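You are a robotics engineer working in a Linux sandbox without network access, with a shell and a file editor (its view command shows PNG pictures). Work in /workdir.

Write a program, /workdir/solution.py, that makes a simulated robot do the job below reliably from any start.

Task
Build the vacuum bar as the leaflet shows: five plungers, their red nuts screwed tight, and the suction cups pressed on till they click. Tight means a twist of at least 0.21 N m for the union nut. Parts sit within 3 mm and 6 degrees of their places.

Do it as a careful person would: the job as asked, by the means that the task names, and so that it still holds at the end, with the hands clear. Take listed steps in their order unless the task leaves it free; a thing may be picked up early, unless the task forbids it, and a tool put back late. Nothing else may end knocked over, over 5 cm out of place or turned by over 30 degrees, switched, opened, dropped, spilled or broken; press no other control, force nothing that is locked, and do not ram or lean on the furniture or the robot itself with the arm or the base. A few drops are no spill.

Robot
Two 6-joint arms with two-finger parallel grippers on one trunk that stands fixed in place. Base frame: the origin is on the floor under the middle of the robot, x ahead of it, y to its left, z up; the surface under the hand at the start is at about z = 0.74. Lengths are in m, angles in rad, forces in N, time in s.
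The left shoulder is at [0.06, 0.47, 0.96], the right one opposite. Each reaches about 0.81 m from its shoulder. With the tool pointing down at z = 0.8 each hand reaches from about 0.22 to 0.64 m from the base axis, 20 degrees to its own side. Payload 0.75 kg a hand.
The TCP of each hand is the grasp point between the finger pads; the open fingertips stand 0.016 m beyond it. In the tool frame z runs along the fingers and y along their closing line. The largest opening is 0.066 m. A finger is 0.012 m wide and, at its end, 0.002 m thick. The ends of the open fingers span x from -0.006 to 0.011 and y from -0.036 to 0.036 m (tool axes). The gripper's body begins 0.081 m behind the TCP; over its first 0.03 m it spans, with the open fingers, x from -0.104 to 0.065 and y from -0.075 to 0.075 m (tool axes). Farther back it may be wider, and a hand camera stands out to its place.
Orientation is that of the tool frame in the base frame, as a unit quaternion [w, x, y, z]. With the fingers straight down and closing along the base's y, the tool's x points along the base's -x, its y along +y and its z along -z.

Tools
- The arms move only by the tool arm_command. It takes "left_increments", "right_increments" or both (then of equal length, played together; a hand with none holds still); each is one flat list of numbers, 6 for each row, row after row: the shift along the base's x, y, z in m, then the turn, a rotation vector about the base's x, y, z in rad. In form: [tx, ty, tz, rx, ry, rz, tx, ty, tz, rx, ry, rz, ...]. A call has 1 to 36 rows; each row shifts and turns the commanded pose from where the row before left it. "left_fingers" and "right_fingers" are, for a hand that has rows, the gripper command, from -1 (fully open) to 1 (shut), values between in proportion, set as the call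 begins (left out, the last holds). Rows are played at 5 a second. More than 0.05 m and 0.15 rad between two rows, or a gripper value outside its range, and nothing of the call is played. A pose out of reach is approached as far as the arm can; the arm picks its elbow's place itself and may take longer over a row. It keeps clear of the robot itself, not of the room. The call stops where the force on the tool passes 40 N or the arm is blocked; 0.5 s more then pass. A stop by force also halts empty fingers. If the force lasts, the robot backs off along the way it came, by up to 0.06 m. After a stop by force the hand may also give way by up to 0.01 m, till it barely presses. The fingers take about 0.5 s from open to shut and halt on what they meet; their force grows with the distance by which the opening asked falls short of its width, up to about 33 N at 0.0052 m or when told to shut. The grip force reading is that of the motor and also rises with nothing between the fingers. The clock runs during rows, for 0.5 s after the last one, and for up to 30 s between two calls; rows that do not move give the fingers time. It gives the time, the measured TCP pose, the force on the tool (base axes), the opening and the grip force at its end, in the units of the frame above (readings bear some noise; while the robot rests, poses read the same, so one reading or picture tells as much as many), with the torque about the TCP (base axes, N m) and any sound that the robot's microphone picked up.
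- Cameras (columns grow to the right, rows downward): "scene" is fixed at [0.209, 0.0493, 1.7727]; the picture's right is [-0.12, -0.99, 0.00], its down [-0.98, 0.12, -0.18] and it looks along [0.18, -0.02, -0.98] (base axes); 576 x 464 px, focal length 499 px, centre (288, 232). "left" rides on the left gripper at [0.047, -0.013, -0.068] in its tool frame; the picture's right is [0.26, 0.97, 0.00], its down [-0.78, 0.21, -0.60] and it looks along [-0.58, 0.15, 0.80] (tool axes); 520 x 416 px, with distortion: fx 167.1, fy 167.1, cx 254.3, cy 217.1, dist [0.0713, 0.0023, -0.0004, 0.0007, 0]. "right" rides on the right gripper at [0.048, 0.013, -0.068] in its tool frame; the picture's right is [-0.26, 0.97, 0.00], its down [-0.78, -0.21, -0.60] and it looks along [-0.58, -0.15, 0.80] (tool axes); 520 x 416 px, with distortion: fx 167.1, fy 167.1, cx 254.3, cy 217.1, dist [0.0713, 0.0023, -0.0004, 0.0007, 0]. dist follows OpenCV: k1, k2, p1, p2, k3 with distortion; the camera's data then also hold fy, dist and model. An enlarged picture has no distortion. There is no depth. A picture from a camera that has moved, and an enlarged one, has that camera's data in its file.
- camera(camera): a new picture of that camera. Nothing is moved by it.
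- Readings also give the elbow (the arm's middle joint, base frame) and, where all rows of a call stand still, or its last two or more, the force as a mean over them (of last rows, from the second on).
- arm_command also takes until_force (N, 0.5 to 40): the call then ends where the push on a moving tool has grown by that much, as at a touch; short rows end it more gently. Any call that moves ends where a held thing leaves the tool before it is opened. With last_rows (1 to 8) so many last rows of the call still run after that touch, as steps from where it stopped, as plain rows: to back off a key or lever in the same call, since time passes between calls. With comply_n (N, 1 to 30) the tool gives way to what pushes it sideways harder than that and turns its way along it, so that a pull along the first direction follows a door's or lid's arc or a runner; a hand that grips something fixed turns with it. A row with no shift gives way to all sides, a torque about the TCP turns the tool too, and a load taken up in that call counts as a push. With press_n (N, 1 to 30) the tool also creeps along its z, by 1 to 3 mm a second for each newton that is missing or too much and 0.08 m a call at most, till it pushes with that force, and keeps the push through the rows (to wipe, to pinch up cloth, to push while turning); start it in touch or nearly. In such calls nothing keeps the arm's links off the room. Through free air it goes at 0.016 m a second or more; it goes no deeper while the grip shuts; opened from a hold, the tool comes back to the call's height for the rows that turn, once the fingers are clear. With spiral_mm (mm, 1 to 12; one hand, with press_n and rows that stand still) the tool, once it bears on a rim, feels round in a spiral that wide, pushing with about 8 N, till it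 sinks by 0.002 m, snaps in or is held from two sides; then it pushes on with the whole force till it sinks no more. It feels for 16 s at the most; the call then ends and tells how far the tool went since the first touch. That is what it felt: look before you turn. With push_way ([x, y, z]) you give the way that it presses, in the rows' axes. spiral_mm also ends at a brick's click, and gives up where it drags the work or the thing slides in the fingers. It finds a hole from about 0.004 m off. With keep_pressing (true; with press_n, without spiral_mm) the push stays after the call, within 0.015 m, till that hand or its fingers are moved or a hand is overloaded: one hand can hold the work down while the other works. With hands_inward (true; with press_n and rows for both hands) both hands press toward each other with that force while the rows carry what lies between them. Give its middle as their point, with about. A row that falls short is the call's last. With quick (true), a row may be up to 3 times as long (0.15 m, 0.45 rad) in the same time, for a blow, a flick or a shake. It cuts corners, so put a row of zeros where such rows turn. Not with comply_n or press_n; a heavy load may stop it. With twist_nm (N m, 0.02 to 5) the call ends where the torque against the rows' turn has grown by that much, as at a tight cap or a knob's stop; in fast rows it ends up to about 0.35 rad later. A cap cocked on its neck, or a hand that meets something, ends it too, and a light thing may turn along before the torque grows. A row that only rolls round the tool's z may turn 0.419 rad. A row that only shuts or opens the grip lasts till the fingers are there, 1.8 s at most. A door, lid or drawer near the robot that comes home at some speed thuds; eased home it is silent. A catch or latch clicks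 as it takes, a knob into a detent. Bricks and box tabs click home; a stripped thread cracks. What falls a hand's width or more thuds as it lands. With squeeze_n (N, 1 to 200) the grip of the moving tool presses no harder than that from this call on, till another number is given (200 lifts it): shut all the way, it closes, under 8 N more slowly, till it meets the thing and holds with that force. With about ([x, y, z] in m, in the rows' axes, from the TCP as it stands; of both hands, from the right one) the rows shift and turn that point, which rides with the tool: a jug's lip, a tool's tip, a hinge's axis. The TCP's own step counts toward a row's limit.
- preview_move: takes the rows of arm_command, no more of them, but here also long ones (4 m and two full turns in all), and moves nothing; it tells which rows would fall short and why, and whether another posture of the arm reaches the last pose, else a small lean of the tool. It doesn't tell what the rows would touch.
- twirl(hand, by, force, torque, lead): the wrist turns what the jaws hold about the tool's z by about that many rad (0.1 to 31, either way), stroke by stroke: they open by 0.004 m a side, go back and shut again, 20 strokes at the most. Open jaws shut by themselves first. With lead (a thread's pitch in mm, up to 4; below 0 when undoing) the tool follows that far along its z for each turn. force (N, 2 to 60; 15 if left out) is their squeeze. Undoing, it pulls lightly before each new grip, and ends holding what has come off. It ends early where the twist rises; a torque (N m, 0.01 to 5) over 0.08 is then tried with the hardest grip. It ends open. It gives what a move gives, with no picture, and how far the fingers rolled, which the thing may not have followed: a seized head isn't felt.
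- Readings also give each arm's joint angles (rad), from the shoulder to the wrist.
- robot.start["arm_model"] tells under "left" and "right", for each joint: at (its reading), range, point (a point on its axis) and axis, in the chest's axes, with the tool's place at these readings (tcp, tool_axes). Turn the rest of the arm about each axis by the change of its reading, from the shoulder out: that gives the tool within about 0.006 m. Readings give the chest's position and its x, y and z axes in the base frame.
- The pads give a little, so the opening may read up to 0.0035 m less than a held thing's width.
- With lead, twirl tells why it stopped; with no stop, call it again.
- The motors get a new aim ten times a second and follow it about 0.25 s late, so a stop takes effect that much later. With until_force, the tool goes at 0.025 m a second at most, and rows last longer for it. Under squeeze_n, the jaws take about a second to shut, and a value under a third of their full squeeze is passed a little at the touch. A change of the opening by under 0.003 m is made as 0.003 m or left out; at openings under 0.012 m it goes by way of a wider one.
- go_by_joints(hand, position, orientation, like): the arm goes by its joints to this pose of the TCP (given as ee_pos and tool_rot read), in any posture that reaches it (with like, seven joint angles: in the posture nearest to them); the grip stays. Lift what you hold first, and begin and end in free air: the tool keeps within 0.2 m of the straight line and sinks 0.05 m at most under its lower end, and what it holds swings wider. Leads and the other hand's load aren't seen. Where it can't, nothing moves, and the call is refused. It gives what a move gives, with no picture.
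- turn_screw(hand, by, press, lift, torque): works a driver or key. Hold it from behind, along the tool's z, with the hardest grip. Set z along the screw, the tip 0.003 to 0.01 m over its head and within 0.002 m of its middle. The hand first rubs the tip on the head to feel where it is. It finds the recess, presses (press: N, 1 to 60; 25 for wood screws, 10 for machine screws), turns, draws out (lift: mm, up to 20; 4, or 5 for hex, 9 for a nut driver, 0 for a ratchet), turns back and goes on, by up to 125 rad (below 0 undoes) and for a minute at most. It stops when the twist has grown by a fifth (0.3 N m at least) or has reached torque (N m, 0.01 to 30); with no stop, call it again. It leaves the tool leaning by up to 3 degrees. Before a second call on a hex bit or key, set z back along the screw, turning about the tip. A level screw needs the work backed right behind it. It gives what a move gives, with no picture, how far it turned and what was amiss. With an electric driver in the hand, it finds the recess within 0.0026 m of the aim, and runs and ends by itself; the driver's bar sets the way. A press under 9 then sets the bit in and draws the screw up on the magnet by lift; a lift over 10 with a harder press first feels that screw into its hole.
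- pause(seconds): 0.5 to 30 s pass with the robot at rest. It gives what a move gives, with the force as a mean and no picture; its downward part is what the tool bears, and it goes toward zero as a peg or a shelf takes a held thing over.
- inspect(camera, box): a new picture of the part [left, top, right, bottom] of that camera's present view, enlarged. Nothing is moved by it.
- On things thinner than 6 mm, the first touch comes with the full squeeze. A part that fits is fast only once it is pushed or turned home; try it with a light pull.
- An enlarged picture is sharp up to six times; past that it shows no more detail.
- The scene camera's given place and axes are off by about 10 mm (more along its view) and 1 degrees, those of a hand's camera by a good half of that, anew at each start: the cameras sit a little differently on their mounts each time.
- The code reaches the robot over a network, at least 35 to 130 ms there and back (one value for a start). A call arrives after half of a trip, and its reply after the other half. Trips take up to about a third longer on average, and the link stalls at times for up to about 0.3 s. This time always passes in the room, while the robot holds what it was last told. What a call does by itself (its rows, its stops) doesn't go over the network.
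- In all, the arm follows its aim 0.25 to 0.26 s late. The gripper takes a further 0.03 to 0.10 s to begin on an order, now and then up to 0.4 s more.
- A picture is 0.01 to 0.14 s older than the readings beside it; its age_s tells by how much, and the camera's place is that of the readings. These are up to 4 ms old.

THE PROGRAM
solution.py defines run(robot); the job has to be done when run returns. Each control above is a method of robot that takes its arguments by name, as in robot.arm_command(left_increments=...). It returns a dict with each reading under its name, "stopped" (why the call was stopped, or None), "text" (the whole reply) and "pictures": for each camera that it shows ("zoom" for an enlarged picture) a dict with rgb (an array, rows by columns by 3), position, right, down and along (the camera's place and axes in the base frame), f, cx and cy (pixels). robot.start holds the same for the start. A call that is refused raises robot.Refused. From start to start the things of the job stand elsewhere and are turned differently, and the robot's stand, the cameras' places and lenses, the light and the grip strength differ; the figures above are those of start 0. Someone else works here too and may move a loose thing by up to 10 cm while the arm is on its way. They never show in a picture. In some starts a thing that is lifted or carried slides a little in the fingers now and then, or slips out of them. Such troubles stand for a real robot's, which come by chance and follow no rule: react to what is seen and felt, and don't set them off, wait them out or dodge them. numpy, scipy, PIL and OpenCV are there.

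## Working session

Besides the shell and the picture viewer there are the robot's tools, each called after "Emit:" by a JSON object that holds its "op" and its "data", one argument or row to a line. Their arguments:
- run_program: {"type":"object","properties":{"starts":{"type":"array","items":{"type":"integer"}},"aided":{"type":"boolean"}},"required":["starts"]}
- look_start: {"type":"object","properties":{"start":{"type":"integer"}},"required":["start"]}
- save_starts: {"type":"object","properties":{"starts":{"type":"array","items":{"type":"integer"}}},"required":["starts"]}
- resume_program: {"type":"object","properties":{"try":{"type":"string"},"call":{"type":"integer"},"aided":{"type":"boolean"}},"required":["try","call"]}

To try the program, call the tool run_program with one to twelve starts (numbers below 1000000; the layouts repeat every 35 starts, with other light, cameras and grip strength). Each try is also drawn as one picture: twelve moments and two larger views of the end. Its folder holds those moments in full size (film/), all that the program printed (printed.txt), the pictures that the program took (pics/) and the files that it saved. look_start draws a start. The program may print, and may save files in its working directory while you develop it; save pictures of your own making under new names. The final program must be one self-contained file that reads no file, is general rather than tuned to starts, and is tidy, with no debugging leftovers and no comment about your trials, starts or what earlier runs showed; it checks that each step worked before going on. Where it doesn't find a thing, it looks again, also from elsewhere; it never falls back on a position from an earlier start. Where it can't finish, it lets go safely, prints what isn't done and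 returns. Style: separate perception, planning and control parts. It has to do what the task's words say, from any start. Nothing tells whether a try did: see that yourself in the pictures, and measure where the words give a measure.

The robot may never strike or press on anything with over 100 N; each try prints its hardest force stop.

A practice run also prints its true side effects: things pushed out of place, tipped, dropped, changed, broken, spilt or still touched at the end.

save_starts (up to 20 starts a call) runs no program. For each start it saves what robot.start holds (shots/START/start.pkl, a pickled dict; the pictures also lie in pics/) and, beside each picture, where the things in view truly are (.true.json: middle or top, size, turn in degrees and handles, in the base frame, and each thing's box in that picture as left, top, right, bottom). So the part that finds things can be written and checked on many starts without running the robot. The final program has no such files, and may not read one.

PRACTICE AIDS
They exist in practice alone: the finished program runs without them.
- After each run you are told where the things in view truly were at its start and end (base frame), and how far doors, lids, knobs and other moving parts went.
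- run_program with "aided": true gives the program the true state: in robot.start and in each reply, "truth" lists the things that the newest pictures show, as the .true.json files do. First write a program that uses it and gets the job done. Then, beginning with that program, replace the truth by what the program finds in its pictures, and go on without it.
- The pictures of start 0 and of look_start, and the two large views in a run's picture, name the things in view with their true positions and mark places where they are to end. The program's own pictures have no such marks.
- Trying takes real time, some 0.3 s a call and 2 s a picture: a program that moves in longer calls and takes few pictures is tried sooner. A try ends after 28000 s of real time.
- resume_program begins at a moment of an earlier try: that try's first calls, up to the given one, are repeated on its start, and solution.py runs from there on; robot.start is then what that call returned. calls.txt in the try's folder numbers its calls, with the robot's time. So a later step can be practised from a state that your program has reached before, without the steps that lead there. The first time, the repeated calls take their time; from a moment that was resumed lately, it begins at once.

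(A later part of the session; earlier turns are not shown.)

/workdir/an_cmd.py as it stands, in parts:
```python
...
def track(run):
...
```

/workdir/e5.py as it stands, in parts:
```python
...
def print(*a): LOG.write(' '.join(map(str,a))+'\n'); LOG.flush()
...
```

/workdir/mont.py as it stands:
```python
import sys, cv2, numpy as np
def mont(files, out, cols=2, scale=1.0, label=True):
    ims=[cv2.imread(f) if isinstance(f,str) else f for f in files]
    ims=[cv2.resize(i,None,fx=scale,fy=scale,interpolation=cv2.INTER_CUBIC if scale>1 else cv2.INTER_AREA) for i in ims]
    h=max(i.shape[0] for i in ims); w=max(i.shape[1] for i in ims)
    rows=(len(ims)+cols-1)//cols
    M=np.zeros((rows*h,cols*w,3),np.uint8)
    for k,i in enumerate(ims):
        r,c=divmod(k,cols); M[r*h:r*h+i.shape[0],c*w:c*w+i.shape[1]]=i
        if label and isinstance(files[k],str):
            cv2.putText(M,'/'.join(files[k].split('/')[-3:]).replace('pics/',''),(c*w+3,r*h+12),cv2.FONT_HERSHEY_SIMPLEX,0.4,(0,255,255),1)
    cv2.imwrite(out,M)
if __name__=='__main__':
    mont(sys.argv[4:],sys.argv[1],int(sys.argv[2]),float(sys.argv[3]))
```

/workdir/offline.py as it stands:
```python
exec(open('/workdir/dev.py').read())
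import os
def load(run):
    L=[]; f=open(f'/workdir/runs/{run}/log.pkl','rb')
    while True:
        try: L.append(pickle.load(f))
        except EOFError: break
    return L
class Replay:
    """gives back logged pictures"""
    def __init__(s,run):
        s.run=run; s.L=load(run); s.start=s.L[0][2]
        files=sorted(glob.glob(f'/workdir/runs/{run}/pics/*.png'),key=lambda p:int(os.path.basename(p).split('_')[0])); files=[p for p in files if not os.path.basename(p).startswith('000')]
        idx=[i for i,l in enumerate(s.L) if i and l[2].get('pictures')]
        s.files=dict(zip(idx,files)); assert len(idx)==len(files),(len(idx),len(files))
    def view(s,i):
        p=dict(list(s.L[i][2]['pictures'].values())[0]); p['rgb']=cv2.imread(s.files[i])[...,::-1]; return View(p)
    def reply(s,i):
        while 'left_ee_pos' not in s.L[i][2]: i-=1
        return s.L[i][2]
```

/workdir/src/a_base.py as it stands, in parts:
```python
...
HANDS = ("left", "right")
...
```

```bash
cd /workdir && awk '/tighten/{c++} c==1' runs/014_start7/out.txt | grep -v "sight_held(\.\|search\|next_move" | cut -c1-190 | head -70; grep -n "MISHAP" runs/014_start7/out.txt | head -3
```

```text
[266] l.tighten(Fit(nut,1,16.1),Body(nut,[0.8 0.0 18.5],[-0.0 -0.0 -57.3]),arr(67,))
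[267]   . l t321 n27 p [424.7 42.0 847.2] az -155 F [2.0 -1.9 3.6] T -0.03 gap 42.6    
[267]   l.check_seat(Fit(nut,1,16.1))
[268]     sight Fit(plunger,1,1.8) True rel [1.5 0.3 -57.8] chg [0.2 0.5 0.1]
[268]     l.seat_of(Fit(nut,1,16.1),0.0125,0.0445) -> (0.01512,3.147e-09) 
[268]   check_seat -> (0.01512,3.147e-09) 
[269]   . l t322 n2 p [428.4 42.8 806.9] az -154 F [2.4 -2.7 2.2] T -0.01 gap 42.6    
[270]   . l t323 n1 p [429.2 44.1 805.8] az -155 F [3.8 -1.9 -1.4] T 0.04 gap 42.6    
[271]   . l t324 n1 p [426.1 41.5 805.8] az -155 F [1.4 -1.9 -4.2] T -0.01 gap 42.6    
[272]   . l t325 n1 p [428.3 40.8 811.4] az -155 F [10.9 -11.3 -3.2] T 0.07 gap 42.6    
[273]   . l t326 n3 p [427.3 40.5 811.4] az -155 F [3.6 -2.9 0.1] T 0.02 gap 29.0    {'squeeze_n': 200}
[274]   . l t334 n36 p [428.6 43.0 810.5] az -71 F [8.3 -9.2 2.6] T 0.04 gap 28.8    {'twist_nm': 0.15}
[275]   . l t336 n7 p [427.4 40.8 809.0] az -125 F [8.8 -10.5 2.6] T 0.03 gap 28.7    {'twist_nm': 0.15}
[276]   . l t344 n36 p [424.3 40.3 808.3] az 128 F [10.0 -12.1 -2.9] T 0.04 gap 42.7    
[277]   . l t347 n10 p [426.7 39.1 809.2] az -155 F [5.3 -6.1 -3.0] T -0.01 gap 42.7    
[277]   l.check_seat(Fit(nut,1,15.1))
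[278]     sight Fit(plunger,1,1.8) True rel [-0.5 3.8 -19.9] chg [0.2 0.7 0.0]
[278]     l.seat_of(Fit(nut,1,15.1),0.0125,0.0445) -> (0.01423,4.764e-09) 
[278]   check_seat -> (0.01423,4.764e-09) 
[279]   . l t348 n1 p [426.8 39.7 809.5] az -155 F [10.0 -11.9 -2.8] T 0.08 gap 42.7    
[280]   . l t349 n1 p [427.5 42.6 808.3] az -155 F [8.5 -9.7 -3.9] T 0.01 gap 42.7    
[281]   . l t350 n1 p [428.0 41.1 808.3] az -155 F [2.8 -2.3 -3.5] T -0.02 gap 42.7    
[282]   . l t351 n3 p [427.2 40.2 808.9] az -155 F [-1.7 0.9 -2.9] T -0.02 gap 28.0    {'squeeze_n': 200}
[283]   . l t362 n36 p [427.6 43.4 808.8] az -71 F [8.8 -12.7 2.7] T 0.06 gap 28.1    {'twist_nm': 0.15}
[284]   . l t364 n7 p [427.3 41.7 807.9] az -125 F [5.3 -9.0 0.2] T 0.04 gap 28.0    {'twist_nm': 0.15}
[285]   . l t371 n36 p [426.1 42.6 808.1] az 128 F [12.9 -14.3 -3.4] T -0.01 gap 42.0    
[286]   . l t374 n10 p [428.0 42.2 809.3] az -155 F [11.3 -12.9 -2.4] T 0.00 gap 42.0    
[286]   l.check_seat(Fit(nut,1,14.2))
[287]     sight Fit(plunger,1,1.8) True rel [-2.6 1.5 -20.0] chg [-0.8 0.9 0.0]
[287]     l.seat_of(Fit(nut,1,14.2),0.0125,0.0445) -> (0.01285,5.486e-09) 
[287]   check_seat -> (0.01285,5.486e-09) 
[288]   . l t375 n1 p [427.0 43.4 807.3] az -155 F [6.7 -7.5 0.3] T 0.01 gap 42.0    
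[289]   . l t376 n1 p [425.1 42.2 807.8] az -155 F [4.0 -4.0 0.0] T -0.02 gap 42.0    
[290]   . l t378 n3 p [424.6 42.7 807.3] az -155 F [0.7 -0.5 0.1] T 0.03 gap 28.1    {'squeeze_n': 200}
[291]   . l t385 n36 p [421.4 42.6 807.1] az -71 F [4.4 -6.7 4.2] T 0.10 gap 28.1    {'twist_nm': 0.15}
[292]   . l t387 n7 p [422.0 42.5 806.3] az -125 F [0.0 -1.4 4.4] T 0.01 gap 28.1    {'twist_nm': 0.15}
[293]   . l t395 n36 p [423.3 40.2 807.5] az 128 F [12.2 -14.3 -3.0] T 0.01 gap 42.1    
[294]   . l t398 n10 p [426.0 40.0 808.0] az -155 F [8.8 -11.3 -3.3] T 0.00 gap 42.1    
[294]   l.check_seat(Fit(nut,1,12.8))
[295]     sight Fit(plunger,1,1.8) True rel [-4.5 3.8 -18.6] chg [-4.0 0.1 0.1]
[295]     l.seat_of(Fit(nut,1,12.8),0.0125,0.0445) -> (0.01133,8.738e-09) 
[295]   check_seat -> (0.01133,8.738e-09) 
[296]   . l t399 n1 p [422.1 42.5 806.9] az -155 F [11.9 -13.6 -2.4] T 0.04 gap 42.1    
[297]   . l t400 n3 p [422.1 41.9 807.4] az -155 F [11.8 -12.7 0.4] T 0.01 gap 28.6    {'squeeze_n': 200}
[298]   . l t408 n36 p [416.8 44.2 807.1] az 82 F [1.9 -1.3 0.2] T -0.14 gap 28.1 stopped in row 17 (left hand): the torque grew by the amount asked; the commanded pose is now the measured o
[299]   . l t408 n1 p [417.1 44.1 806.7] az 79 F [6.5 -8.6 2.3] T 0.23 gap 28.1    
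[300]   . l t409 n1 p [416.8 43.5 807.5] az 76 F [4.0 -8.2 5.8] T 0.31 gap 28.1    
[301]   . l t410 n1 p [417.0 43.4 807.5] az 75 F [4.4 -6.6 4.7] T 0.26 gap 28.1    
[302]   . l t411 n1 p [417.0 43.5 807.5] az 73 F [-7.3 6.4 5.5] T 0.38 gap 28.1    
[303]   . l t412 n1 p [417.0 43.5 807.5] az 73 F [-8.4 7.7 5.5] T 0.31 gap 28.1    
[304]   . l t412 n1 p [417.0 43.5 807.5] az 72 F [-7.9 6.9 5.9] T 0.26 gap 28.1    
[305]   . l t413 n1 p [417.0 43.6 807.5] az 71 F [-7.6 7.9 5.2] T 0.35 gap 28.1    
[306]   . l t414 n1 p [417.4 43.1 808.1] az 71 F [-8.7 9.2 5.8] T 0.36 gap 28.1    
[307]   . l t415 n1 p [417.4 43.1 808.1] az 70 F [-10.0 9.3 6.3] T 0.29 gap 28.1    
[308]   . l t416 n1 p [417.8 43.8 808.1] az 69 F [-10.7 8.9 4.7] T 0.42 gap 28.1    
[309]   . l t416 n1 p [417.6 44.0 807.0] az 69 F [-10.3 10.0 4.3] T 0.31 gap 28.1    
[310]   . l t417 n1 p [417.6 44.1 807.0] az 69 F [-10.0 9.4 5.1] T 0.30 gap 28.1    
[310]   l.release()
[311]     . l t418 n1 p [417.5 43.2 807.5] az 70 F [-3.3 2.4 5.1] T -0.30 gap 28.1    
[312]     . l t420 n3 p [419.3 44.6 806.7] az 72 F [-9.3 12.1 0.4] T -0.03 gap 46.1    {'squeeze_n': 200}
[312]   l.check_seat(Fit(nut,1,12.5))
[313]     sight Fit(plunger,1,1.8) True rel [-1.3 -0.3 -17.9] chg [-3.5 0.3 -0.5]
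[313]     l.seat_of(Fit(nut,1,12.5),0.0125,0.0445) -> (0.01062,5.575e-09) 
[313]   check_seat -> (0.01062,5.575e-09) 
[314]   . l t422 n7 p [419.1 44.3 887.9] az 73 F [0.5 -1.1 -6.1] T 0.02 gap 46.1    
[314] CHECKPOINT t 422 [1, 2, 1, 1, 1]
[314] r.park()
[314] l.pick(Part(nut),0)
[315]   . l t428 n21 p [258.3 195.8 909.7] az 35 F [6.4 -6.4 -0.7] T 0.00 gap 46.1    
[316]   l.scan() -> None cccnnccnn bar [413.9 114.2 93.4] off [0.0 0.2 -0.1 -1.5 -1.7 0.7] tz 739.6
319:[212] l.pick(Part(nut),0.08727) MISHAP a nut isn't where it was
335:[217] l.pick(Part(nut),-0.08727) MISHAP a nut isn't where it was
351:[222] l.pick(Part(nut),0) MISHAP a nut isn't where it was
```

```bash
cd /workdir && cat > an_tw.py <<'EOF'
exec(open('/workdir/an_cmd.py').read().split("if __name__")[0])
np.set_printoptions(formatter={'float':lambda v:'%5.0f'%v})
for s in track(sys.argv[1]):
    if int(sys.argv[2])<=s['i']<=int(sys.argv[3]):
        r=s['r']; n=s['n']
        print(s['i'],n[0],'%2d'%len(s['rows']),'turn %.3f'%s['rows'][:,5].sum(),'q6 %.3f'%s['q'][5],'e',s['e']*1e3,'eq',(s['eq']*1e3).round().astype(int).tolist(),'T',r[n+'_wrist_torque'],r['stopped'] or '')
EOF
./py an_tw.py 014_start7 296 318 | sed 's/  */ /g'; grep -n "the torque grew" runs/014_start*/out.txt | cut -c1-60
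```

```text
296 l 1 turn 0.001 q6 -2.887 e [ 5 -2 14 -11 -54 -0] eq [-1, -43, 33, -11, -44, 2] T [0.11, 0.16, 0.04] 
297 l 3 turn 0.000 q6 -2.889 e [ 5 -3 14 -15 -47 -0] eq [1, -38, 25, -15, -34, 4] T [0.06, 0.33, 0.01] 
298 l 36 turn -4.817 q6 -0.724 e [ 3 -3 4 -108 47 -2671] eq [-26, -63, 104, 58, -114, 2633] T [-0.24, 0.23, -0.12] stopped in row 17 (left hand): the torque grew by the amount asked; the commanded pose is now the measured one
299 l 1 turn -0.109 q6 -0.679 e [ 2 2 3 12 -14 -50] eq [-2, -11, 9, 14, -16, 44] T [0.16, 0.3, 0.23] 
300 l 1 turn -0.050 q6 -0.627 e [ 1 4 -0 10 -7 -46] eq [4, -1, 4, 12, -10, 47] T [0.16, 0.27, 0.31] 
301 l 1 turn 0.000 q6 -0.620 e [ 1 4 -0 10 -4 -40] eq [4, -1, 4, 12, -9, 40] T [0.02, 0.33, 0.26] 
302 l 1 turn -0.054 q6 -0.583 e [ 2 5 -6 9 2 -56] eq [5, 15, -8, 11, -8, 57] T [0.04, 0.25, 0.38] 
303 l 1 turn 0.000 q6 -0.576 e [ 2 5 -6 7 1 -50] eq [5, 15, -8, 11, -8, 50] T [-0.04, 0.15, 0.31] 
304 l 1 turn 0.000 q6 -0.571 e [ 2 5 -6 7 1 -44] eq [5, 15, -8, 11, -8, 45] T [-0.14, 0.09, 0.26] 
305 l 1 turn -0.037 q6 -0.548 e [ 2 5 -6 8 3 -59] eq [5, 15, -8, 11, -8, 59] T [0.02, 0.2, 0.35] 
306 l 1 turn 0.000 q6 -0.541 e [ 2 5 -6 8 3 -53] eq [5, 15, -6, 11, -8, 52] T [-0.06, 0.11, 0.36] 
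307 l 1 turn 0.000 q6 -0.536 e [ 2 5 -6 10 1 -47] eq [5, 15, -6, 11, -8, 47] T [-0.15, 0.12, 0.29] 
308 l 1 turn -0.028 q6 -0.518 e [ 1 5 -7 10 5 -60] eq [2, 16, -4, 13, -9, 57] T [0.15, -0.05, 0.42] 
309 l 1 turn 0.000 q6 -0.511 e [ 1 5 -7 12 3 -50] eq [2, 14, -4, 13, -9, 50] T [0.07, -0.18, 0.31] 
310 l 1 turn 0.000 q6 -0.504 e [ 1 5 -7 12 3 -46] eq [2, 14, -4, 13, -9, 43] T [0.04, -0.22, 0.3] 
311 l 1 turn 0.090 q6 -0.525 e [ 0 2 -4 7 1 21] eq [2, 7, 0, 8, -6, -23] T [0.32, 0.02, -0.3] 
312 l 3 turn 0.000 q6 -0.559 e [ 0 0 -3 3 3 -13] eq [-1, 5, 1, 5, -6, 11] T [-0.11, -0.18, -0.03] 
314 l 7 turn 0.034 q6 -0.588 e [ 1 0 16 3 -28 -12] eq [-1, -37, 15, 3, -9, 11] T [-0.12, -0.17, 0.02] 
315 l 21 turn -0.691 q6 0.033 e [ -4 -2 -5 17 -12 -21] eq [-17, -11, 35, 20, -36, -8] T [0.25, 0.05, 0.0] 
318 l 3 turn 0.000 q6 0.033 e [ -3 -2 -6 18 -12 -21] eq [-17, -7, 33, 20, -36, -8] T [0.19, 0.01, -0.03] 
runs/014_start0/out.txt:717:[405]   . r t598 n36 p [443.0 -1
runs/014_start0/out.txt:996:[535]   . r t840 n36 p [437.4 -6
runs/014_start7/out.txt:488:[298]   . l t408 n36 p [416.8 44
runs/014_start7/out.txt:788:[439]   . l t687 n36 p [409.8 11
runs/014_start7/out.txt:960:[547]   . r t862 n36 p [413.6 -2
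```

```bash
cd /workdir && sed -n 416,450p runs/014_start0/out.txt | cut -c1-170; sed -n 305,335p runs/014_start7/out.txt | cut -c1-170; ls runs/014_start0/fit_02[6-8]* runs/014_start7/fit_02[01]*
```

```text
[270] CHECKPOINT t 312 [1, 1, 1, 1, 1]
[270]  .search(.) -> True 
[271] r.adopt(<<run_path>.Fit object at 0x7fcb31af4550>) -> None Body(nut,[283.7 115.0 740.0],[0.0 0.0 57.3]) 0.89
[271] r.scan() -> None cccnnncncn bar [447.8 13.7 92.2] off [-0.8 -0.2 0.4 1.1 -0.5 -1.2] tz 740.0
[271]  .search(.) -> True 
[271]  .next_move(nut,((Fit(socket,0,0.0),Fit(plunger,0,1.8)),(Fit(socket,1,0.0),Fit(plunger,1,1.8)),(Fit(socket,2,0.0),Fit(plunger,2,1.8)),(Fit(socket,3,0.0),Fit(plunger
[271] l.park()
[271] r.pick(Part(nut),-0.08727)
[272]   . r t319 n22 p [316.5 -236.5 909.0] az 175 F [6.3 5.3 -0.8] T -0.05 gap 46.3    
[273]   r.scan() -> None cccnnncncn bar [447.9 13.8 92.2] off [-0.8 -0.2 0.3 1.1 -0.5 -1.2] tz 740.0
[274]   sight Part(nut) False rel [-1.2 -0.6 -169.1] chg [0.0 0.0 0.0]
[274] r.pick(Part(nut),-0.08727) MISHAP a nut isn't where it was
[274] l.get_clear()
[274] r.get_clear()
[275]   . r t320 n3 p [317.0 -236.0 909.4] az 175 F [4.3 5.9 0.0] T -0.05 gap 46.3    
[275]  .recover() -> None 
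[275] CHECKPOINT t 320 [1, 1, 1, 1, 1]
[275]  .search(.) -> True 
[276] r.adopt(<<run_path>.Fit object at 0x7fcb1c0c7c50>) -> None Body(nut,[315.5 -237.0 740.1],[0.0 0.0 57.3]) 0.84
[276] r.scan() -> None cccnncncnn bar [447.8 15.6 92.7] off [-0.8 -0.2 0.4 1.1 -0.5 -1.2] tz 740.1
[276]  .search(.) -> True 
[276]  .next_move(nut,((Fit(socket,0,0.0),Fit(plunger,0,1.8)),(Fit(socket,1,0.0),Fit(plunger,1,1.8)),(Fit(socket,2,0.0),Fit(plunger,2,1.8)),(Fit(socket,3,0.0),Fit(plunger
[276] r.park()
[277]   . r t327 n18 p [297.2 -516.0 1041.9] az 90 F [4.3 0.4 1.1] T -0.01 gap 46.3    
[277] l.pick(Part(nut),-0.1745)
[278]   . l t335 n36 p [443.2 68.4 961.4] az -70 F [-9.9 9.9 -2.4] T 0.04 gap 45.5    
[279]   . l t338 n10 p [341.7 -63.8 885.2] az -110 F [-7.3 14.3 -2.4] T 0.02 gap 45.5    
[280]   l.scan() -> None cccnncncnn bar [447.7 15.8 92.7] off [-0.7 -0.1 0.3 1.3 -2.4 1.3] tz 740.1
[281]   sight Part(nut) False rel [0.5 -2.4 -144.7] chg [0.0 0.0 0.0]
[281] l.pick(Part(nut),-0.1745) MISHAP a nut isn't where it was
[281] l.get_clear()
[282]   . l t339 n3 p [342.3 -62.2 891.7] az -110 F [7.0 -15.6 -0.7] T 0.04 gap 45.5    
[282] r.get_clear()
[282]  .recover() -> None 
[282] CHECKPOINT t 339 [1, 1, 1, 1, 1]
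[207]   l.check_seat(Fit(plunger,1,1.8))
[208]     sight Fit(socket,1,0.0) True rel [-0.2 0.1 -44.1] chg [-1.1 -0.3 -0.0]
[208]     l.seat_of(Fit(plunger,1,1.8),0.00175,0.00975) -> (0.001811,1.778e-08) 
[208]   check_seat -> (0.001811,1.778e-08) 
[209]   . l t235 n6 p [425.9 42.6 890.5] az 35 F [1.9 -1.3 -4.1] T 0.02 gap 28.6    
[209] CHECKPOINT t 235 [1, 1, 1, 1, 1]
[209]  .search(.) -> True 
[209]  .search(.) -> True 
[209]  .next_move(nut,((Fit(socket,0,0.0),Fit(plunger,0,1.8)),(Fit(socket,1,0.0),Fit(plunger,1,1.8)),(Fit(socket,2,0.0),Fit(plunger,2,1.8)),(Fit(socket,3,0.0),Fit(plunger
[209] r.park()
[209] l.pick(Part(nut),0.08727)
[210]   . l t240 n9 p [526.2 136.2 896.2] az 45 F [-12.5 9.1 -1.9] T 0.01 gap 45.5    
[211]   l.scan() -> None ncccnnnccn bar [420.8 112.7 94.5] off [0.0 0.2 -0.1 -1.5 -1.7 0.8] tz 739.3
[212]   sight Part(nut) False rel [-1.4 -2.5 -157.2] chg [0.0 0.0 0.0]
[212] l.pick(Part(nut),0.08727) MISHAP a nut isn't where it was
[212] l.get_clear()
[213]   . l t241 n3 p [526.6 135.9 897.0] az 45 F [-11.8 8.1 -1.6] T 0.02 gap 45.5    
[213] r.get_clear()
[213]  .recover() -> None 
[213] CHECKPOINT t 241 [1, 1, 1, 1, 1]
[213]  .search(.) -> True 
[214] l.adopt(<<run_path>.Fit object at 0x7f2f687cbe50>) -> None Body(nut,[525.2 133.3 739.3],[0.0 0.0 57.3]) 0.78
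[214] l.scan() -> None cccnnnccnn bar [420.8 112.7 94.5] off [0.0 0.2 -0.1 -1.5 -1.7 0.8] tz 739.3
[214]  .search(.) -> True 
[214]  .next_move(nut,((Fit(socket,0,0.0),Fit(plunger,0,1.8)),(Fit(socket,1,0.0),Fit(plunger,1,1.8)),(Fit(socket,2,0.0),Fit(plunger,2,1.8)),(Fit(socket,3,0.0),Fit(plunger
[214] r.park()
[214] l.pick(Part(nut),-0.08727)
[215]   . l t247 n19 p [257.4 194.7 901.6] az 45 F [5.0 -6.4 -0.9] T 0.02 gap 45.5    
[216]   l.scan() -> None cccnnnccnn bar [420.6 113.0 94.5] off [0.0 0.1 0.1 -1.5 -1.7 0.7] tz 739.1
[217]   sight Part(nut) False rel [-0.5 4.0 -162.3] chg [0.0 0.0 0.0]
[217] l.pick(Part(nut),-0.08727) MISHAP a nut isn't where it was
runs/014_start0/fit_0262_0153.jpg
runs/014_start0/fit_0269_0154.jpg
runs/014_start0/fit_0274_0155.jpg
runs/014_start0/fit_0281_0156.jpg
runs/014_start0/fit_0286_0157.jpg
runs/014_start7/fit_0201_0103.jpg
runs/014_start7/fit_0201_0104.jpg
runs/014_start7/fit_0203_0105.jpg
runs/014_start7/fit_0203_0106.jpg
runs/014_start7/fit_0208_0107.jpg
runs/014_start7/fit_0208_0108.jpg
runs/014_start7/fit_0212_0109.jpg
runs/014_start7/fit_0217_0110.jpg
```

```bash
cd /workdir && ./py mont.py tmp/a.png 5 1 runs/014_start0/fit_0269_* runs/014_start0/fit_0274_* runs/014_start0/fit_0281_* runs/014_start0/fit_0286_* runs/014_start7/fit_0212* runs/014_start7/fit_0217* runs/014_start0/fit_0217* runs/014_start0/fit_0219* runs/014_start0/fit_0221* runs/014_start0/fit_0225*
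```

```text
(no output)
```

View /workdir/tmp/a.png

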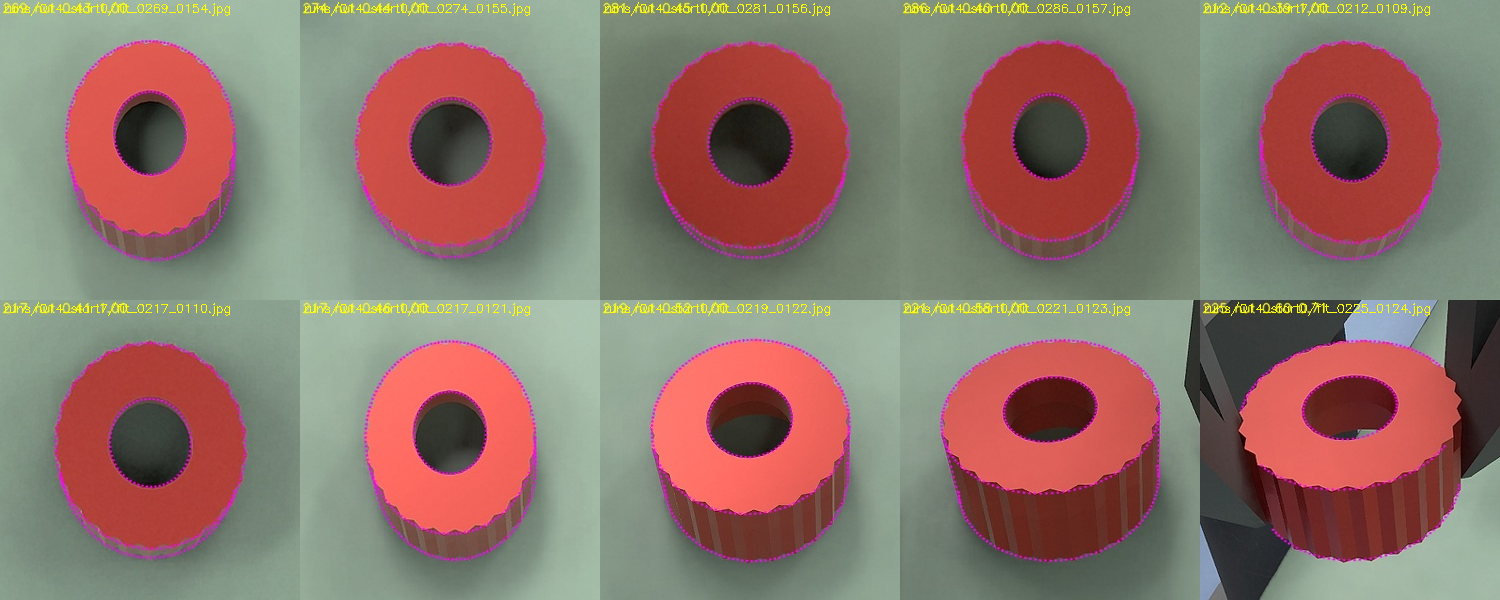

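```bash
cd /workdir && cat > an_e.py <<'EOF'
exec(open('/workdir/an_cmd.py').read().split("if __name__")[0])
np.set_printoptions(formatter={'float':lambda v:'%5.1f'%v})
S=[]
for run in ('014_start0','014_start7'):
    T=track(run); seen=set()
    for a,b in zip(T,T[1:]):
        if a['reset']: seen.add(a['n'])
        b['prev']=a if a['n']==b['n'] else None; b['clean']=b['n'] not in seen; b['run']=run
    S+=T[1:]
free=[s for s in S if s['clean'] and s['M'].p[2]<0.93 and 'twist_nm' not in s['kw']]
def stats(tag,L):
    E=np.array([s['e'] for s in L])*1e3; print('%-22s'%tag,len(L),'mean',E.mean(0),'std',E.std(0))
for n in HANDS:
    for lo,hi in ((0.3,0.45),(0.45,0.54),(0.54,0.61)):
        L=[s for s in free if s['n']==n and lo<s['span']<hi]
        stats('%s %.2f down'%(n,lo),[s for s in L if s['step'][2]<-0.015 and np.hypot(*s['step'][:2])<0.01])
        stats('%s %.2f up'%(n,lo),[s for s in L if s['step'][2]>0.04 and np.hypot(*s['step'][:2])<0.01])
D=[s for s in free if s['step'][2]<-0.015 and np.hypot(*s['step'][:2])<0.01]
print('tangential: step, e, prev e');
for s in sorted(D,key=lambda s:s['step'][1]): print('%.1f:%.1f(%.1f)'%(s['step'][1]*1e3,s['e'][1]*1e3,s['prev']['e'][1]*1e3 if s['prev'] else 0),end=' ')
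print(); print('radial')
for s in sorted(D,key=lambda s:s['step'][0]): print('%.1f:%.1f(%.1f)'%(s['step'][0]*1e3,s['e'][0]*1e3,s['prev']['e'][0]*1e3 if s['prev'] else 0),end=' ')
EOF
./py an_e.py
```

```text
left 0.30 down         5 mean [  1.3   0.4  -6.3  16.7   3.9  -1.8] std [  0.5   1.6   0.9   2.0   1.7   1.6]
left 0.30 up           1 mean [  4.3  -0.5   9.2  12.1 -32.7   5.8] std [  0.0   0.0   0.0   0.0   0.0   0.0]
left 0.45 down         10 mean [  0.7  -0.2  -4.0  14.0   3.4   2.2] std [  1.5   1.5   2.7   2.9   6.2   4.4]
left 0.45 up           5 mean [  4.5  -0.0  14.6  11.4 -33.9  -1.4] std [  1.0   0.6   2.6   3.5   2.8   4.2]
left 0.54 down         19 mean [  1.7   0.3  -2.3  12.1  -3.1   2.8] std [  1.0   1.7   1.0   8.3   6.4   4.3]
left 0.54 up           3 mean [  3.1  -0.1  20.5  14.9 -41.9   0.8] std [  0.4   0.8   3.5   1.5   3.6   4.2]
right 0.30 down        2 mean [ -0.1   3.0  -6.0 -17.2   2.5  -5.8] std [  0.1   0.4   0.1   0.6   2.1   3.3]
right 0.30 up          2 mean [  4.5   1.6   2.8 -15.1 -33.1  -3.7] std [  1.5   2.3   0.8   1.1  10.7   3.6]
right 0.45 down        3 mean [  1.6  -0.5  -4.3 -16.0  -0.6   0.8] std [  0.9   0.4   2.7   3.1   1.0   1.4]
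right 0.45 up          1 mean [  5.0  -0.4  18.1 -17.7 -36.9  -2.0] std [  0.0   0.0   0.0   0.0   0.0   0.0]
right 0.54 down        29 mean [  2.2   1.5  -0.6 -12.4 -11.2  -0.9] std [  1.3   2.0   5.1  11.0  15.5   4.2]
right 0.54 up          7 mean [  3.4   2.1  18.8 -14.4 -38.3   0.0] std [  1.1   1.4   3.2   3.7   2.4   5.6]
tangential: step, e, prev e
-9.2:-3.2(-4.7) -5.7:-1.5(3.1) -5.5:-2.5(1.8) -5.3:-1.2(-0.2) -3.8:0.2(3.3) -3.6:-0.8(0.7) -2.9:-1.1(0.3) -2.9:-1.0(2.0) -2.7:-0.7(0.8) -2.7:-1.5(-3.2) -2.6:-1.9(-2.3) -2.6:-1.1(-0.3) -2.2:-0.3(1.5) -2.0:0.7(-1.0) -1.8:2.2(3.2) -1.7:-0.8(-0.5) -1.7:-0.6(-1.8) -1.2:-0.4(0.5) -1.2:1.9(4.2) -1.1:0.7(2.8) -1.1:1.4(2.6) -1.1:2.1(2.6) -1.1:0.9(-1.5) -1.0:-1.0(-0.7) -0.4:0.8(1.3) -0.3:2.7(3.2) -0.2:-0.9(-1.4) -0.2:1.3(1.7) -0.1:-1.7(-0.1) -0.1:-1.3(-2.5) 0.2:3.4(2.7) 0.6:-1.1(-1.9) 0.7:-0.1(-0.8) 0.7:4.2(4.6) 0.8:1.8(1.0) 1.0:-3.5(-2.3) 1.1:-1.8(-0.9) 1.1:0.3(0.2) 1.2:0.7(-1.0) 1.2:3.3(4.1) 1.3:4.0(4.2) 1.3:0.2(-0.8) 1.3:4.2(4.1) 1.4:1.5(0.4) 1.5:4.7(1.5) 1.8:1.4(-0.2) 1.9:0.4(-0.9) 2.1:-0.5(0.4) 2.2:1.4(-0.6) 2.2:-1.0(-1.5) 2.3:1.4(-0.3) 2.5:0.4(-4.0) 2.6:1.4(-1.2) 2.6:0.3(1.1) 2.7:2.8(3.1) 2.7:2.7(0.9) 2.7:0.7(3.4) 2.8:4.3(3.9) 2.8:2.6(1.4) 3.0:5.6(3.8) 3.2:1.8(-1.9) 3.3:3.0(-1.6) 3.6:-0.3(2.4) 3.8:1.8(2.2) 3.8:-0.3(1.1) 4.9:2.0(3.8) 5.3:1.8(0.5) 6.0:2.2(3.0) 7.0:2.0(-3.2) 7.2:3.1(3.7) 
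radial
-8.4:1.5(4.0) -7.7:1.0(1.8) -4.0:1.6(5.3) -4.0:2.2(3.3) -3.7:0.4(6.6) -3.2:1.1(3.5) -2.9:1.9(-0.1) -2.8:1.0(1.7) -2.8:0.9(5.4) -2.7:0.6(2.4) -2.6:-0.3(1.2) -2.6:0.5(5.3) -2.5:2.8(7.9) -2.5:0.3(0.8) -2.4:2.8(4.8) -2.3:2.7(6.6) -2.2:2.0(5.0) -2.0:1.7(2.9) -2.0:2.9(6.4) -1.9:1.2(4.5) -1.9:2.3(4.0) -1.8:2.2(4.7) -1.7:-3.1(3.0) -1.7:-0.5(-1.4) -1.7:1.7(1.0) -1.6:0.6(-0.1) -1.5:0.6(1.7) -1.4:1.8(2.2) -1.3:0.7(3.9) -1.2:1.7(0.2) -1.2:2.5(3.1) -1.1:1.2(1.3) -1.1:2.3(5.5) -1.0:2.7(1.6) -0.8:1.1(2.4) -0.5:0.8(0.6) -0.5:4.1(2.3) -0.4:2.7(2.6) -0.4:-0.2(-0.1) -0.3:0.6(-0.3) -0.1:2.0(1.8) -0.1:0.5(0.7) -0.0:0.9(0.6) 0.1:1.8(2.9) 0.1:1.5(0.8) 0.2:0.9(0.7) 0.3:2.8(1.2) 0.4:2.8(4.3) 0.4:0.7(2.4) 0.6:2.1(2.1) 0.7:0.8(4.1) 0.7:1.4(2.2) 1.0:2.0(0.6) 1.0:1.8(1.4) 1.1:1.4(0.3) 1.1:4.7(1.0) 1.3:1.0(1.0) 1.3:2.1(1.7) 1.4:1.3(1.3) 1.5:2.1(2.0) 1.7:1.4(2.3) 1.8:2.6(3.1) 2.2:3.1(4.7) 2.5:0.6(2.1) 2.5:2.9(3.7) 3.0:-0.1(1.2) 3.4:1.8(4.5) 4.9:3.9(1.8) 5.7:6.9(2.2) 7.8:6.9(0.6) 
```

```bash
cd /workdir && for r in 0 7; do awk '/\.lower_nut/{p=1} /CHECKPOINT|line_up/{p=0} p' runs/014_start$r/out.txt | grep -v "sight_held(\.\|search\|next_move\|release\|check_seat" | cut -c1-130 | tail -n +$([ $r = 0 ] && echo 16 || echo 1); done
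```

```text
[259] r.fit(Fit(nut,2,12.5)) MISHAP a nut wouldn't go on
[259] l.get_clear()
[259] r.get_clear()
[260]   . r t297 n6 p [450.0 17.3 901.6] az 140 F [0.8 1.4 -6.2] T 0.00 gap 28.3    
[260] r.set_down(Body(nut,[280.0 112.0 740.0],[0.0 0.0 57.3]))
[261]   . r t300 n14 p [279.4 110.7 768.0] az 160 F [-0.6 -0.9 2.8] T -0.04 gap 28.3    
[262]   r.sight_held() -> True pinch [-0.6 -0.0 -1.8] axis [15.2 -0.1]
[263]   . r t301 n1 p [278.5 108.2 748.4] az 160 F [-5.1 -14.2 2.3] T 0.05 gap 28.3    
[264]   . r t302 n1 p [280.3 112.5 748.7] az 160 F [-4.8 -14.5 2.9] T 0.07 gap 28.3    
[265]   . r t304 n4 p [281.9 115.4 749.1] az 160 F [2.5 3.9 0.5] T -0.08 gap 28.3    
[266]     . r t305 n1 p [281.9 115.4 749.1] az 160 F [-3.4 -10.6 0.7] T -0.04 gap 28.3    
[267]     . r t307 n3 p [282.5 115.2 749.1] az 160 F [1.8 4.6 0.0] T -0.02 gap 46.3    {'squeeze_n': 200}
[268]   . r t310 n10 p [284.2 121.2 891.0] az 160 F [-0.6 -1.2 -4.0] T 0.05 gap 46.3    
[269]   sight Part(nut) False rel [-2.3 -5.6 -150.9] chg [0.0 0.0 0.0]
[269] r.set_down(Body(nut,[280.0 112.0 740.0],[0.0 0.0 57.3])) MISHAP a nut isn't where it was
[269]  .recover() MISHAP a nut isn't where it was
[269] l.get_clear()
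[269] r.get_clear()
[270]   . r t312 n3 p [284.0 121.1 895.8] az 160 F [-3.5 -8.2 -2.1] T 0.02 gap 46.3    
[270]  .recover() -> None 
[366]   r.lower_nut(Fit(nut,0,12.5),.,0.05975)
[367]     . r t490 n7 p [453.9 -126.4 837.6] az 135 F [0.8 0.7 3.4] T -0.09 gap 28.4    
[368]     sight Fit(plunger,0,1.8) True rel [1.0 0.7 -47.4] chg [0.1 0.2 0.3]
[369]     . r t491 n1 p [455.1 -125.1 835.8] az 135 F [-0.2 -0.7 2.0] T 0.04 gap 28.4    
[370]     . r t493 n5 p [455.3 -125.0 826.1] az 135 F [1.4 0.9 2.9] T -0.02 gap 28.4    
[371]     . r t495 n5 p [455.4 -125.0 811.8] az 135 F [3.0 3.1 6.0] T -0.04 gap 28.1    
[371]   lower_nut -> True 
[372]     . r t495 n1 p [454.9 -125.5 811.2] az 135 F [1.5 1.6 7.0] T 0.04 gap 28.1    
[373]     . r t497 n3 p [455.1 -125.7 811.2] az 135 F [0.5 0.4 1.3] T -0.04 gap 46.1    {'squeeze_n': 200}
[374]     sight Fit(plunger,0,1.8) True rel [-0.8 -1.1 -21.5] chg [-0.5 -0.9 -0.2]
[374]     r.seat_of(Fit(nut,0,17.5),0.0125,0.0445) -> (0.01583,6.029e-09) 
[375]   . r t500 n7 p [454.2 -126.4 890.0] az 135 F [-0.3 -0.3 -6.2] T 0.00 gap 46.1    
[496]   r.lower_nut(Fit(nut,1,12.5),.,0.05975)
[497]     . r t737 n7 p [441.4 -57.7 839.8] az -110 F [0.0 0.6 1.9] T -0.04 gap 29.0    
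[498]     sight Fit(plunger,1,1.8) True rel [1.0 -0.4 -49.8] chg [0.6 -0.2 0.2]
[499]     . r t738 n1 p [440.0 -59.7 837.6] az -110 F [-7.7 -13.5 1.5] T -0.01 gap 29.0    
[500]     . r t740 n5 p [441.8 -57.7 830.6] az -110 F [1.6 1.7 2.9] T -0.01 gap 29.0    
[501]     . r t741 n5 p [442.3 -57.2 815.2] az -110 F [1.8 1.7 2.8] T 0.00 gap 29.0    
[501]   lower_nut -> True 
[502]     . r t742 n1 p [442.1 -57.4 814.0] az -110 F [2.8 4.4 2.1] T -0.02 gap 29.0    
[503]     . r t744 n3 p [441.8 -57.3 813.8] az -110 F [3.0 4.9 0.5] T 0.01 gap 47.0    {'squeeze_n': 200}
[504]     sight Fit(plunger,1,1.8) True rel [-0.2 -1.0 -24.0] chg [-0.3 -0.5 -0.0]
[504]     r.seat_of(Fit(nut,1,17.5),0.0125,0.0445) -> (0.0144,1.828e-09) 
[505]   . r t746 n7 p [441.1 -55.6 892.9] az -109 F [1.2 0.8 -5.0] T 0.00 gap 47.0    
[256]   r.lower_nut(Fit(nut,1,12.5),.,0.05975)
[257]     . r t300 n7 p [427.4 40.8 836.7] az 145 F [0.7 0.2 2.9] T 0.03 gap 28.1    
[258]     sight Fit(plunger,1,1.8) True rel [-1.0 1.7 -47.4] chg [-0.2 0.1 -0.1]
[259]     . r t301 n1 p [427.3 41.3 835.7] az 145 F [4.0 5.6 1.0] T 0.06 gap 28.1    
[260]     . r t302 n5 p [425.3 41.9 824.8] az 145 F [-0.8 -0.7 3.2] T -0.02 gap 28.1    
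[261]     . r t304 n5 p [425.7 41.2 809.6] az 145 F [-2.0 -2.1 3.0] T 0.03 gap 28.0    
[261]   lower_nut -> True 
[262]     . r t305 n1 p [425.4 40.9 808.0] az 145 F [3.6 4.1 4.2] T -0.04 gap 28.0    
[263]     . r t307 n3 p [425.5 40.9 809.3] az 144 F [-3.8 -4.7 0.0] T -0.01 gap 46.1    {'squeeze_n': 200}
[264]     sight Fit(plunger,1,1.8) True rel [0.5 0.8 -20.5] chg [-0.5 -0.8 -0.5]
[264]     r.seat_of(Fit(nut,1,17.5),0.0125,0.0445) -> (0.01614,2.465e-08) 
[265]   . r t310 n7 p [425.3 40.5 886.4] az 144 F [1.6 2.3 -4.5] T 0.00 gap 46.1    
[404]   l.lower_nut(Fit(nut,2,12.5),.,0.05975)
[405]     . l t585 n7 p [412.9 111.7 840.9] az 110 F [2.0 -1.2 2.5] T 0.04 gap 29.1    
[406]     sight Fit(plunger,2,1.8) True rel [1.4 2.3 -51.3] chg [0.2 0.4 -0.2]
[407]     . l t586 n1 p [412.3 112.0 839.9] az 110 F [1.7 -1.6 2.5] T 0.00 gap 29.1    
[408]     . l t587 n6 p [414.4 113.6 828.4] az 110 F [2.4 -2.4 2.5] T 0.03 gap 29.1    
[409]     . l t589 n5 p [414.0 115.0 813.7] az 110 F [-1.1 0.6 4.4] T 0.01 gap 29.1    
[409]   lower_nut -> True 
[410]     . l t590 n1 p [414.0 115.0 813.7] az 110 F [1.7 -0.8 4.6] T 0.01 gap 29.1    
[411]     . l t592 n3 p [414.0 115.0 813.7] az 110 F [2.7 -1.2 -0.2] T 0.01 gap 47.0    {'squeeze_n': 200}
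[412]     sight Fit(plunger,2,1.8) True rel [0.4 -1.6 -23.9] chg [0.2 -0.2 0.0]
[412]     l.seat_of(Fit(nut,2,17.5),0.0125,0.0445) -> (0.0146,1.876e-09) 
[413]   . l t594 n7 p [413.1 114.6 893.6] az 110 F [4.2 -3.2 -2.7] T -0.02 gap 47.0    
[483]   r.lower_nut(Fit(nut,0,12.5),.,0.05975)
[484]     . r t746 n8 p [418.1 -23.4 846.0] az 140 F [0.4 1.1 3.4] T -0.01 gap 28.8    
[484]   lower_nut -> False 
[492]   r.lower_nut(Fit(nut,0,12.5),.,0.05975)
[493]     . r t753 n7 p [416.5 -22.7 845.1] az 140 F [-1.2 -2.1 2.8] T 0.04 gap 28.8    
[493]   lower_nut -> False 
[501]   r.lower_nut(Fit(nut,0,12.5),.,0.05975)
[502]     . r t759 n8 p [416.6 -22.6 838.7] az 140 F [2.0 2.6 2.4] T 0.03 gap 28.8    
[503]     sight Fit(plunger,0,1.8) True rel [-1.2 -1.4 -48.5] chg [0.3 0.0 0.3]
[504]     . r t761 n6 p [414.7 -23.3 822.1] az 140 F [4.0 6.0 -1.0] T 0.02 gap 28.8    
[505]     . r t763 n4 p [416.3 -22.3 814.0] az 140 F [1.0 0.4 3.3] T 0.02 gap 28.8    
[505]   lower_nut -> True 
[506]     . r t764 n1 p [417.0 -22.8 814.0] az 140 F [-3.0 -3.5 0.4] T -0.01 gap 28.8    
[507]     . r t765 n3 p [417.5 -22.2 814.0] az 140 F [2.7 3.5 1.1] T -0.02 gap 46.8    {'squeeze_n': 200}
[508]     sight Fit(plunger,0,1.8) True rel [-1.8 -1.5 -24.0] chg [0.5 0.2 0.1]
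[508]     r.seat_of(Fit(nut,0,17.5),0.0125,0.0445) -> (0.01596,8.919e-09) 
[509]   . r t768 n7 p [418.7 -22.5 894.2] az 140 F [-0.5 -1.1 -3.6] T 0.02 gap 46.8    
```

```bash
cd /workdir && grep -c REACH runs/014_start*/out.txt; grep -n "adopt\|\.pick(.*[0-9])$" runs/014_start7/out.txt | sed 's/<<run.*>)//' | cut -c1-110 | head -40; cat runs/014_start7/printed.txt | head -3; ls runs/014_start7/pics | wc -l; head -5 runs/014_start7/calls.txt | cut -c1-200; ls -la --time-style=full-iso runs/014_start0/pics runs/014_start7/pics | awk 'NR%120==5{print $7,$9}'
```

```text
runs/014_start0/out.txt:1
runs/014_start7/out.txt:0
7:[9] l.adopt( -> None Body(nut,[525.9 143.1 740.0],[0.0 0.0 57.3]) 0.83
8:[9] l.adopt( -> None Body(cup,[541.8 50.5 740.0],[0.0 0.0 57.3]) 0.78
9:[9] l.adopt( -> None Body(cup,[629.9 -215.9 740.0],[0.0 0.0 57.3]) 0.74
10:[9] l.adopt( -> None Body(cup,[508.4 -140.4 740.0],[0.0 0.0 57.3]) 0.73
11:[10] l.adopt( -> None Body(plunger,[564.0 437.1 740.0],[0.0 0.0 57.3]) 0.61
12:[14] l.adopt( -> None Body(plunger,[591.0 247.6 740.1],[0.0 0.0 57.3]) 0.58
13:[15] l.adopt( -> None Body(plunger,[553.9 210.7 740.1],[0.0 0.0 57.3]) 0.60
14:[16] l.adopt( -> None Body(plunger,[582.6 122.8 740.1],[0.0 0.0 57.3]) 0.62
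17:[18] l.adopt( -> None Body(nut,[264.2 -220.5 740.0],[0.0 0.0 57.3]) 0.81
18:[18] l.adopt( -> None Body(nut,[281.5 -10.6 740.0],[0.0 0.0 57.3]) 0.86
19:[18] l.adopt( -> None Body(nut,[285.1 129.8 740.0],[0.0 0.0 57.3]) 0.91
20:[20] l.adopt( -> None Body(cup,[346.4 -205.0 740.0],[0.0 0.0 57.3]) 0.77
21:[22] l.adopt( -> None Body(plunger,[312.1 46.9 739.9],[0.0 0.0 57.3]) 0.67
35:[37] r.adopt( -> None Body(cup,[438.6 -180.1 740.0],[0.0 0.0 57.3]) 0.72
38:[39] r.adopt( -> None Body(nut,[258.2 198.7 739.8],[0.0 0.0 57.3]) 0.79
52:[45] r.pick(Part(plunger),0.08727)
105:[79] l.pick(Part(plunger),0)
148:[106] l.pick(Part(plunger),0)
194:[135] l.pick(Part(plunger),0.08727)
237:[162] l.pick(Part(plunger),0.2618)
315:[209] l.pick(Part(nut),0.08727)
326:[214] l.adopt( -> None Body(nut,[525.2 133.3 739.3],[0.0 0.0 57.3]) 0.78
331:[214] l.pick(Part(nut),-0.08727)
342:[219] l.adopt( -> None Body(nut,[256.8 198.8 739.4],[0.0 0.0 57.3]) 0.85
347:[219] l.pick(Part(nut),0)
358:[224] l.adopt( -> None Body(nut,[256.8 198.6 739.5],[0.0 0.0 57.3]) 0.81
363:[224] l.pick(Part(nut),0.2618)
374:[229] l.adopt( -> None Body(nut,[524.8 133.1 739.6],[0.0 0.0 57.3]) 0.84
379:[229] l.pick(Part(nut),0.1745)
390:[234] l.adopt( -> None Body(nut,[282.5 128.0 739.6],[0.0 0.0 57.3]) 0.82
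396:[235] r.pick(Part(nut),0.3491)
514:[314] l.pick(Part(nut),0)
525:[319] l.adopt( -> None Body(nut,[256.6 198.8 739.6],[0.0 0.0 57.3]) 0.82
530:[319] l.pick(Part(nut),0.2618)
541:[324] l.adopt( -> None Body(nut,[524.5 133.4 739.6],[0.0 0.0 57.3]) 0.82
547:[325] r.pick(Part(nut),-0.1745)
560:[332] r.adopt( -> None Body(nut,[263.1 -90.9 739.5],[0.0 0.0 57.3]) 0.72
566:[333] l.pick(Part(nut),0.08727)
577:[338] l.adopt( -> None Body(nut,[524.4 133.2 739.6],[0.0 0.0 57.3]) 0.78
582:[338] l.pick(Part(nut),-0.08727)
Going on after: a nut isn't where it was
Going on after: a nut isn't where it was
Going on after: a nut isn't where it was
502
1 4.9 s arm_command
2 7.1 s arm_command
3 8.7 s arm_command
4 8.8 s camera
5 9.0 s inspect
00:00:00.000000000 000_left.json
00:00:00.000000000 131_zoom.json
00:00:00.000000000 291_zoom.json
00:00:00.000000000 469_zoom.json
00:00:00.000000000 632_left.json
00:00:00.000000000 115_zoom.png
00:00:00.000000000 272_zoom.png
00:00:00.000000000 445_zoom.png
00:00:00.000000000 661_left.png
```

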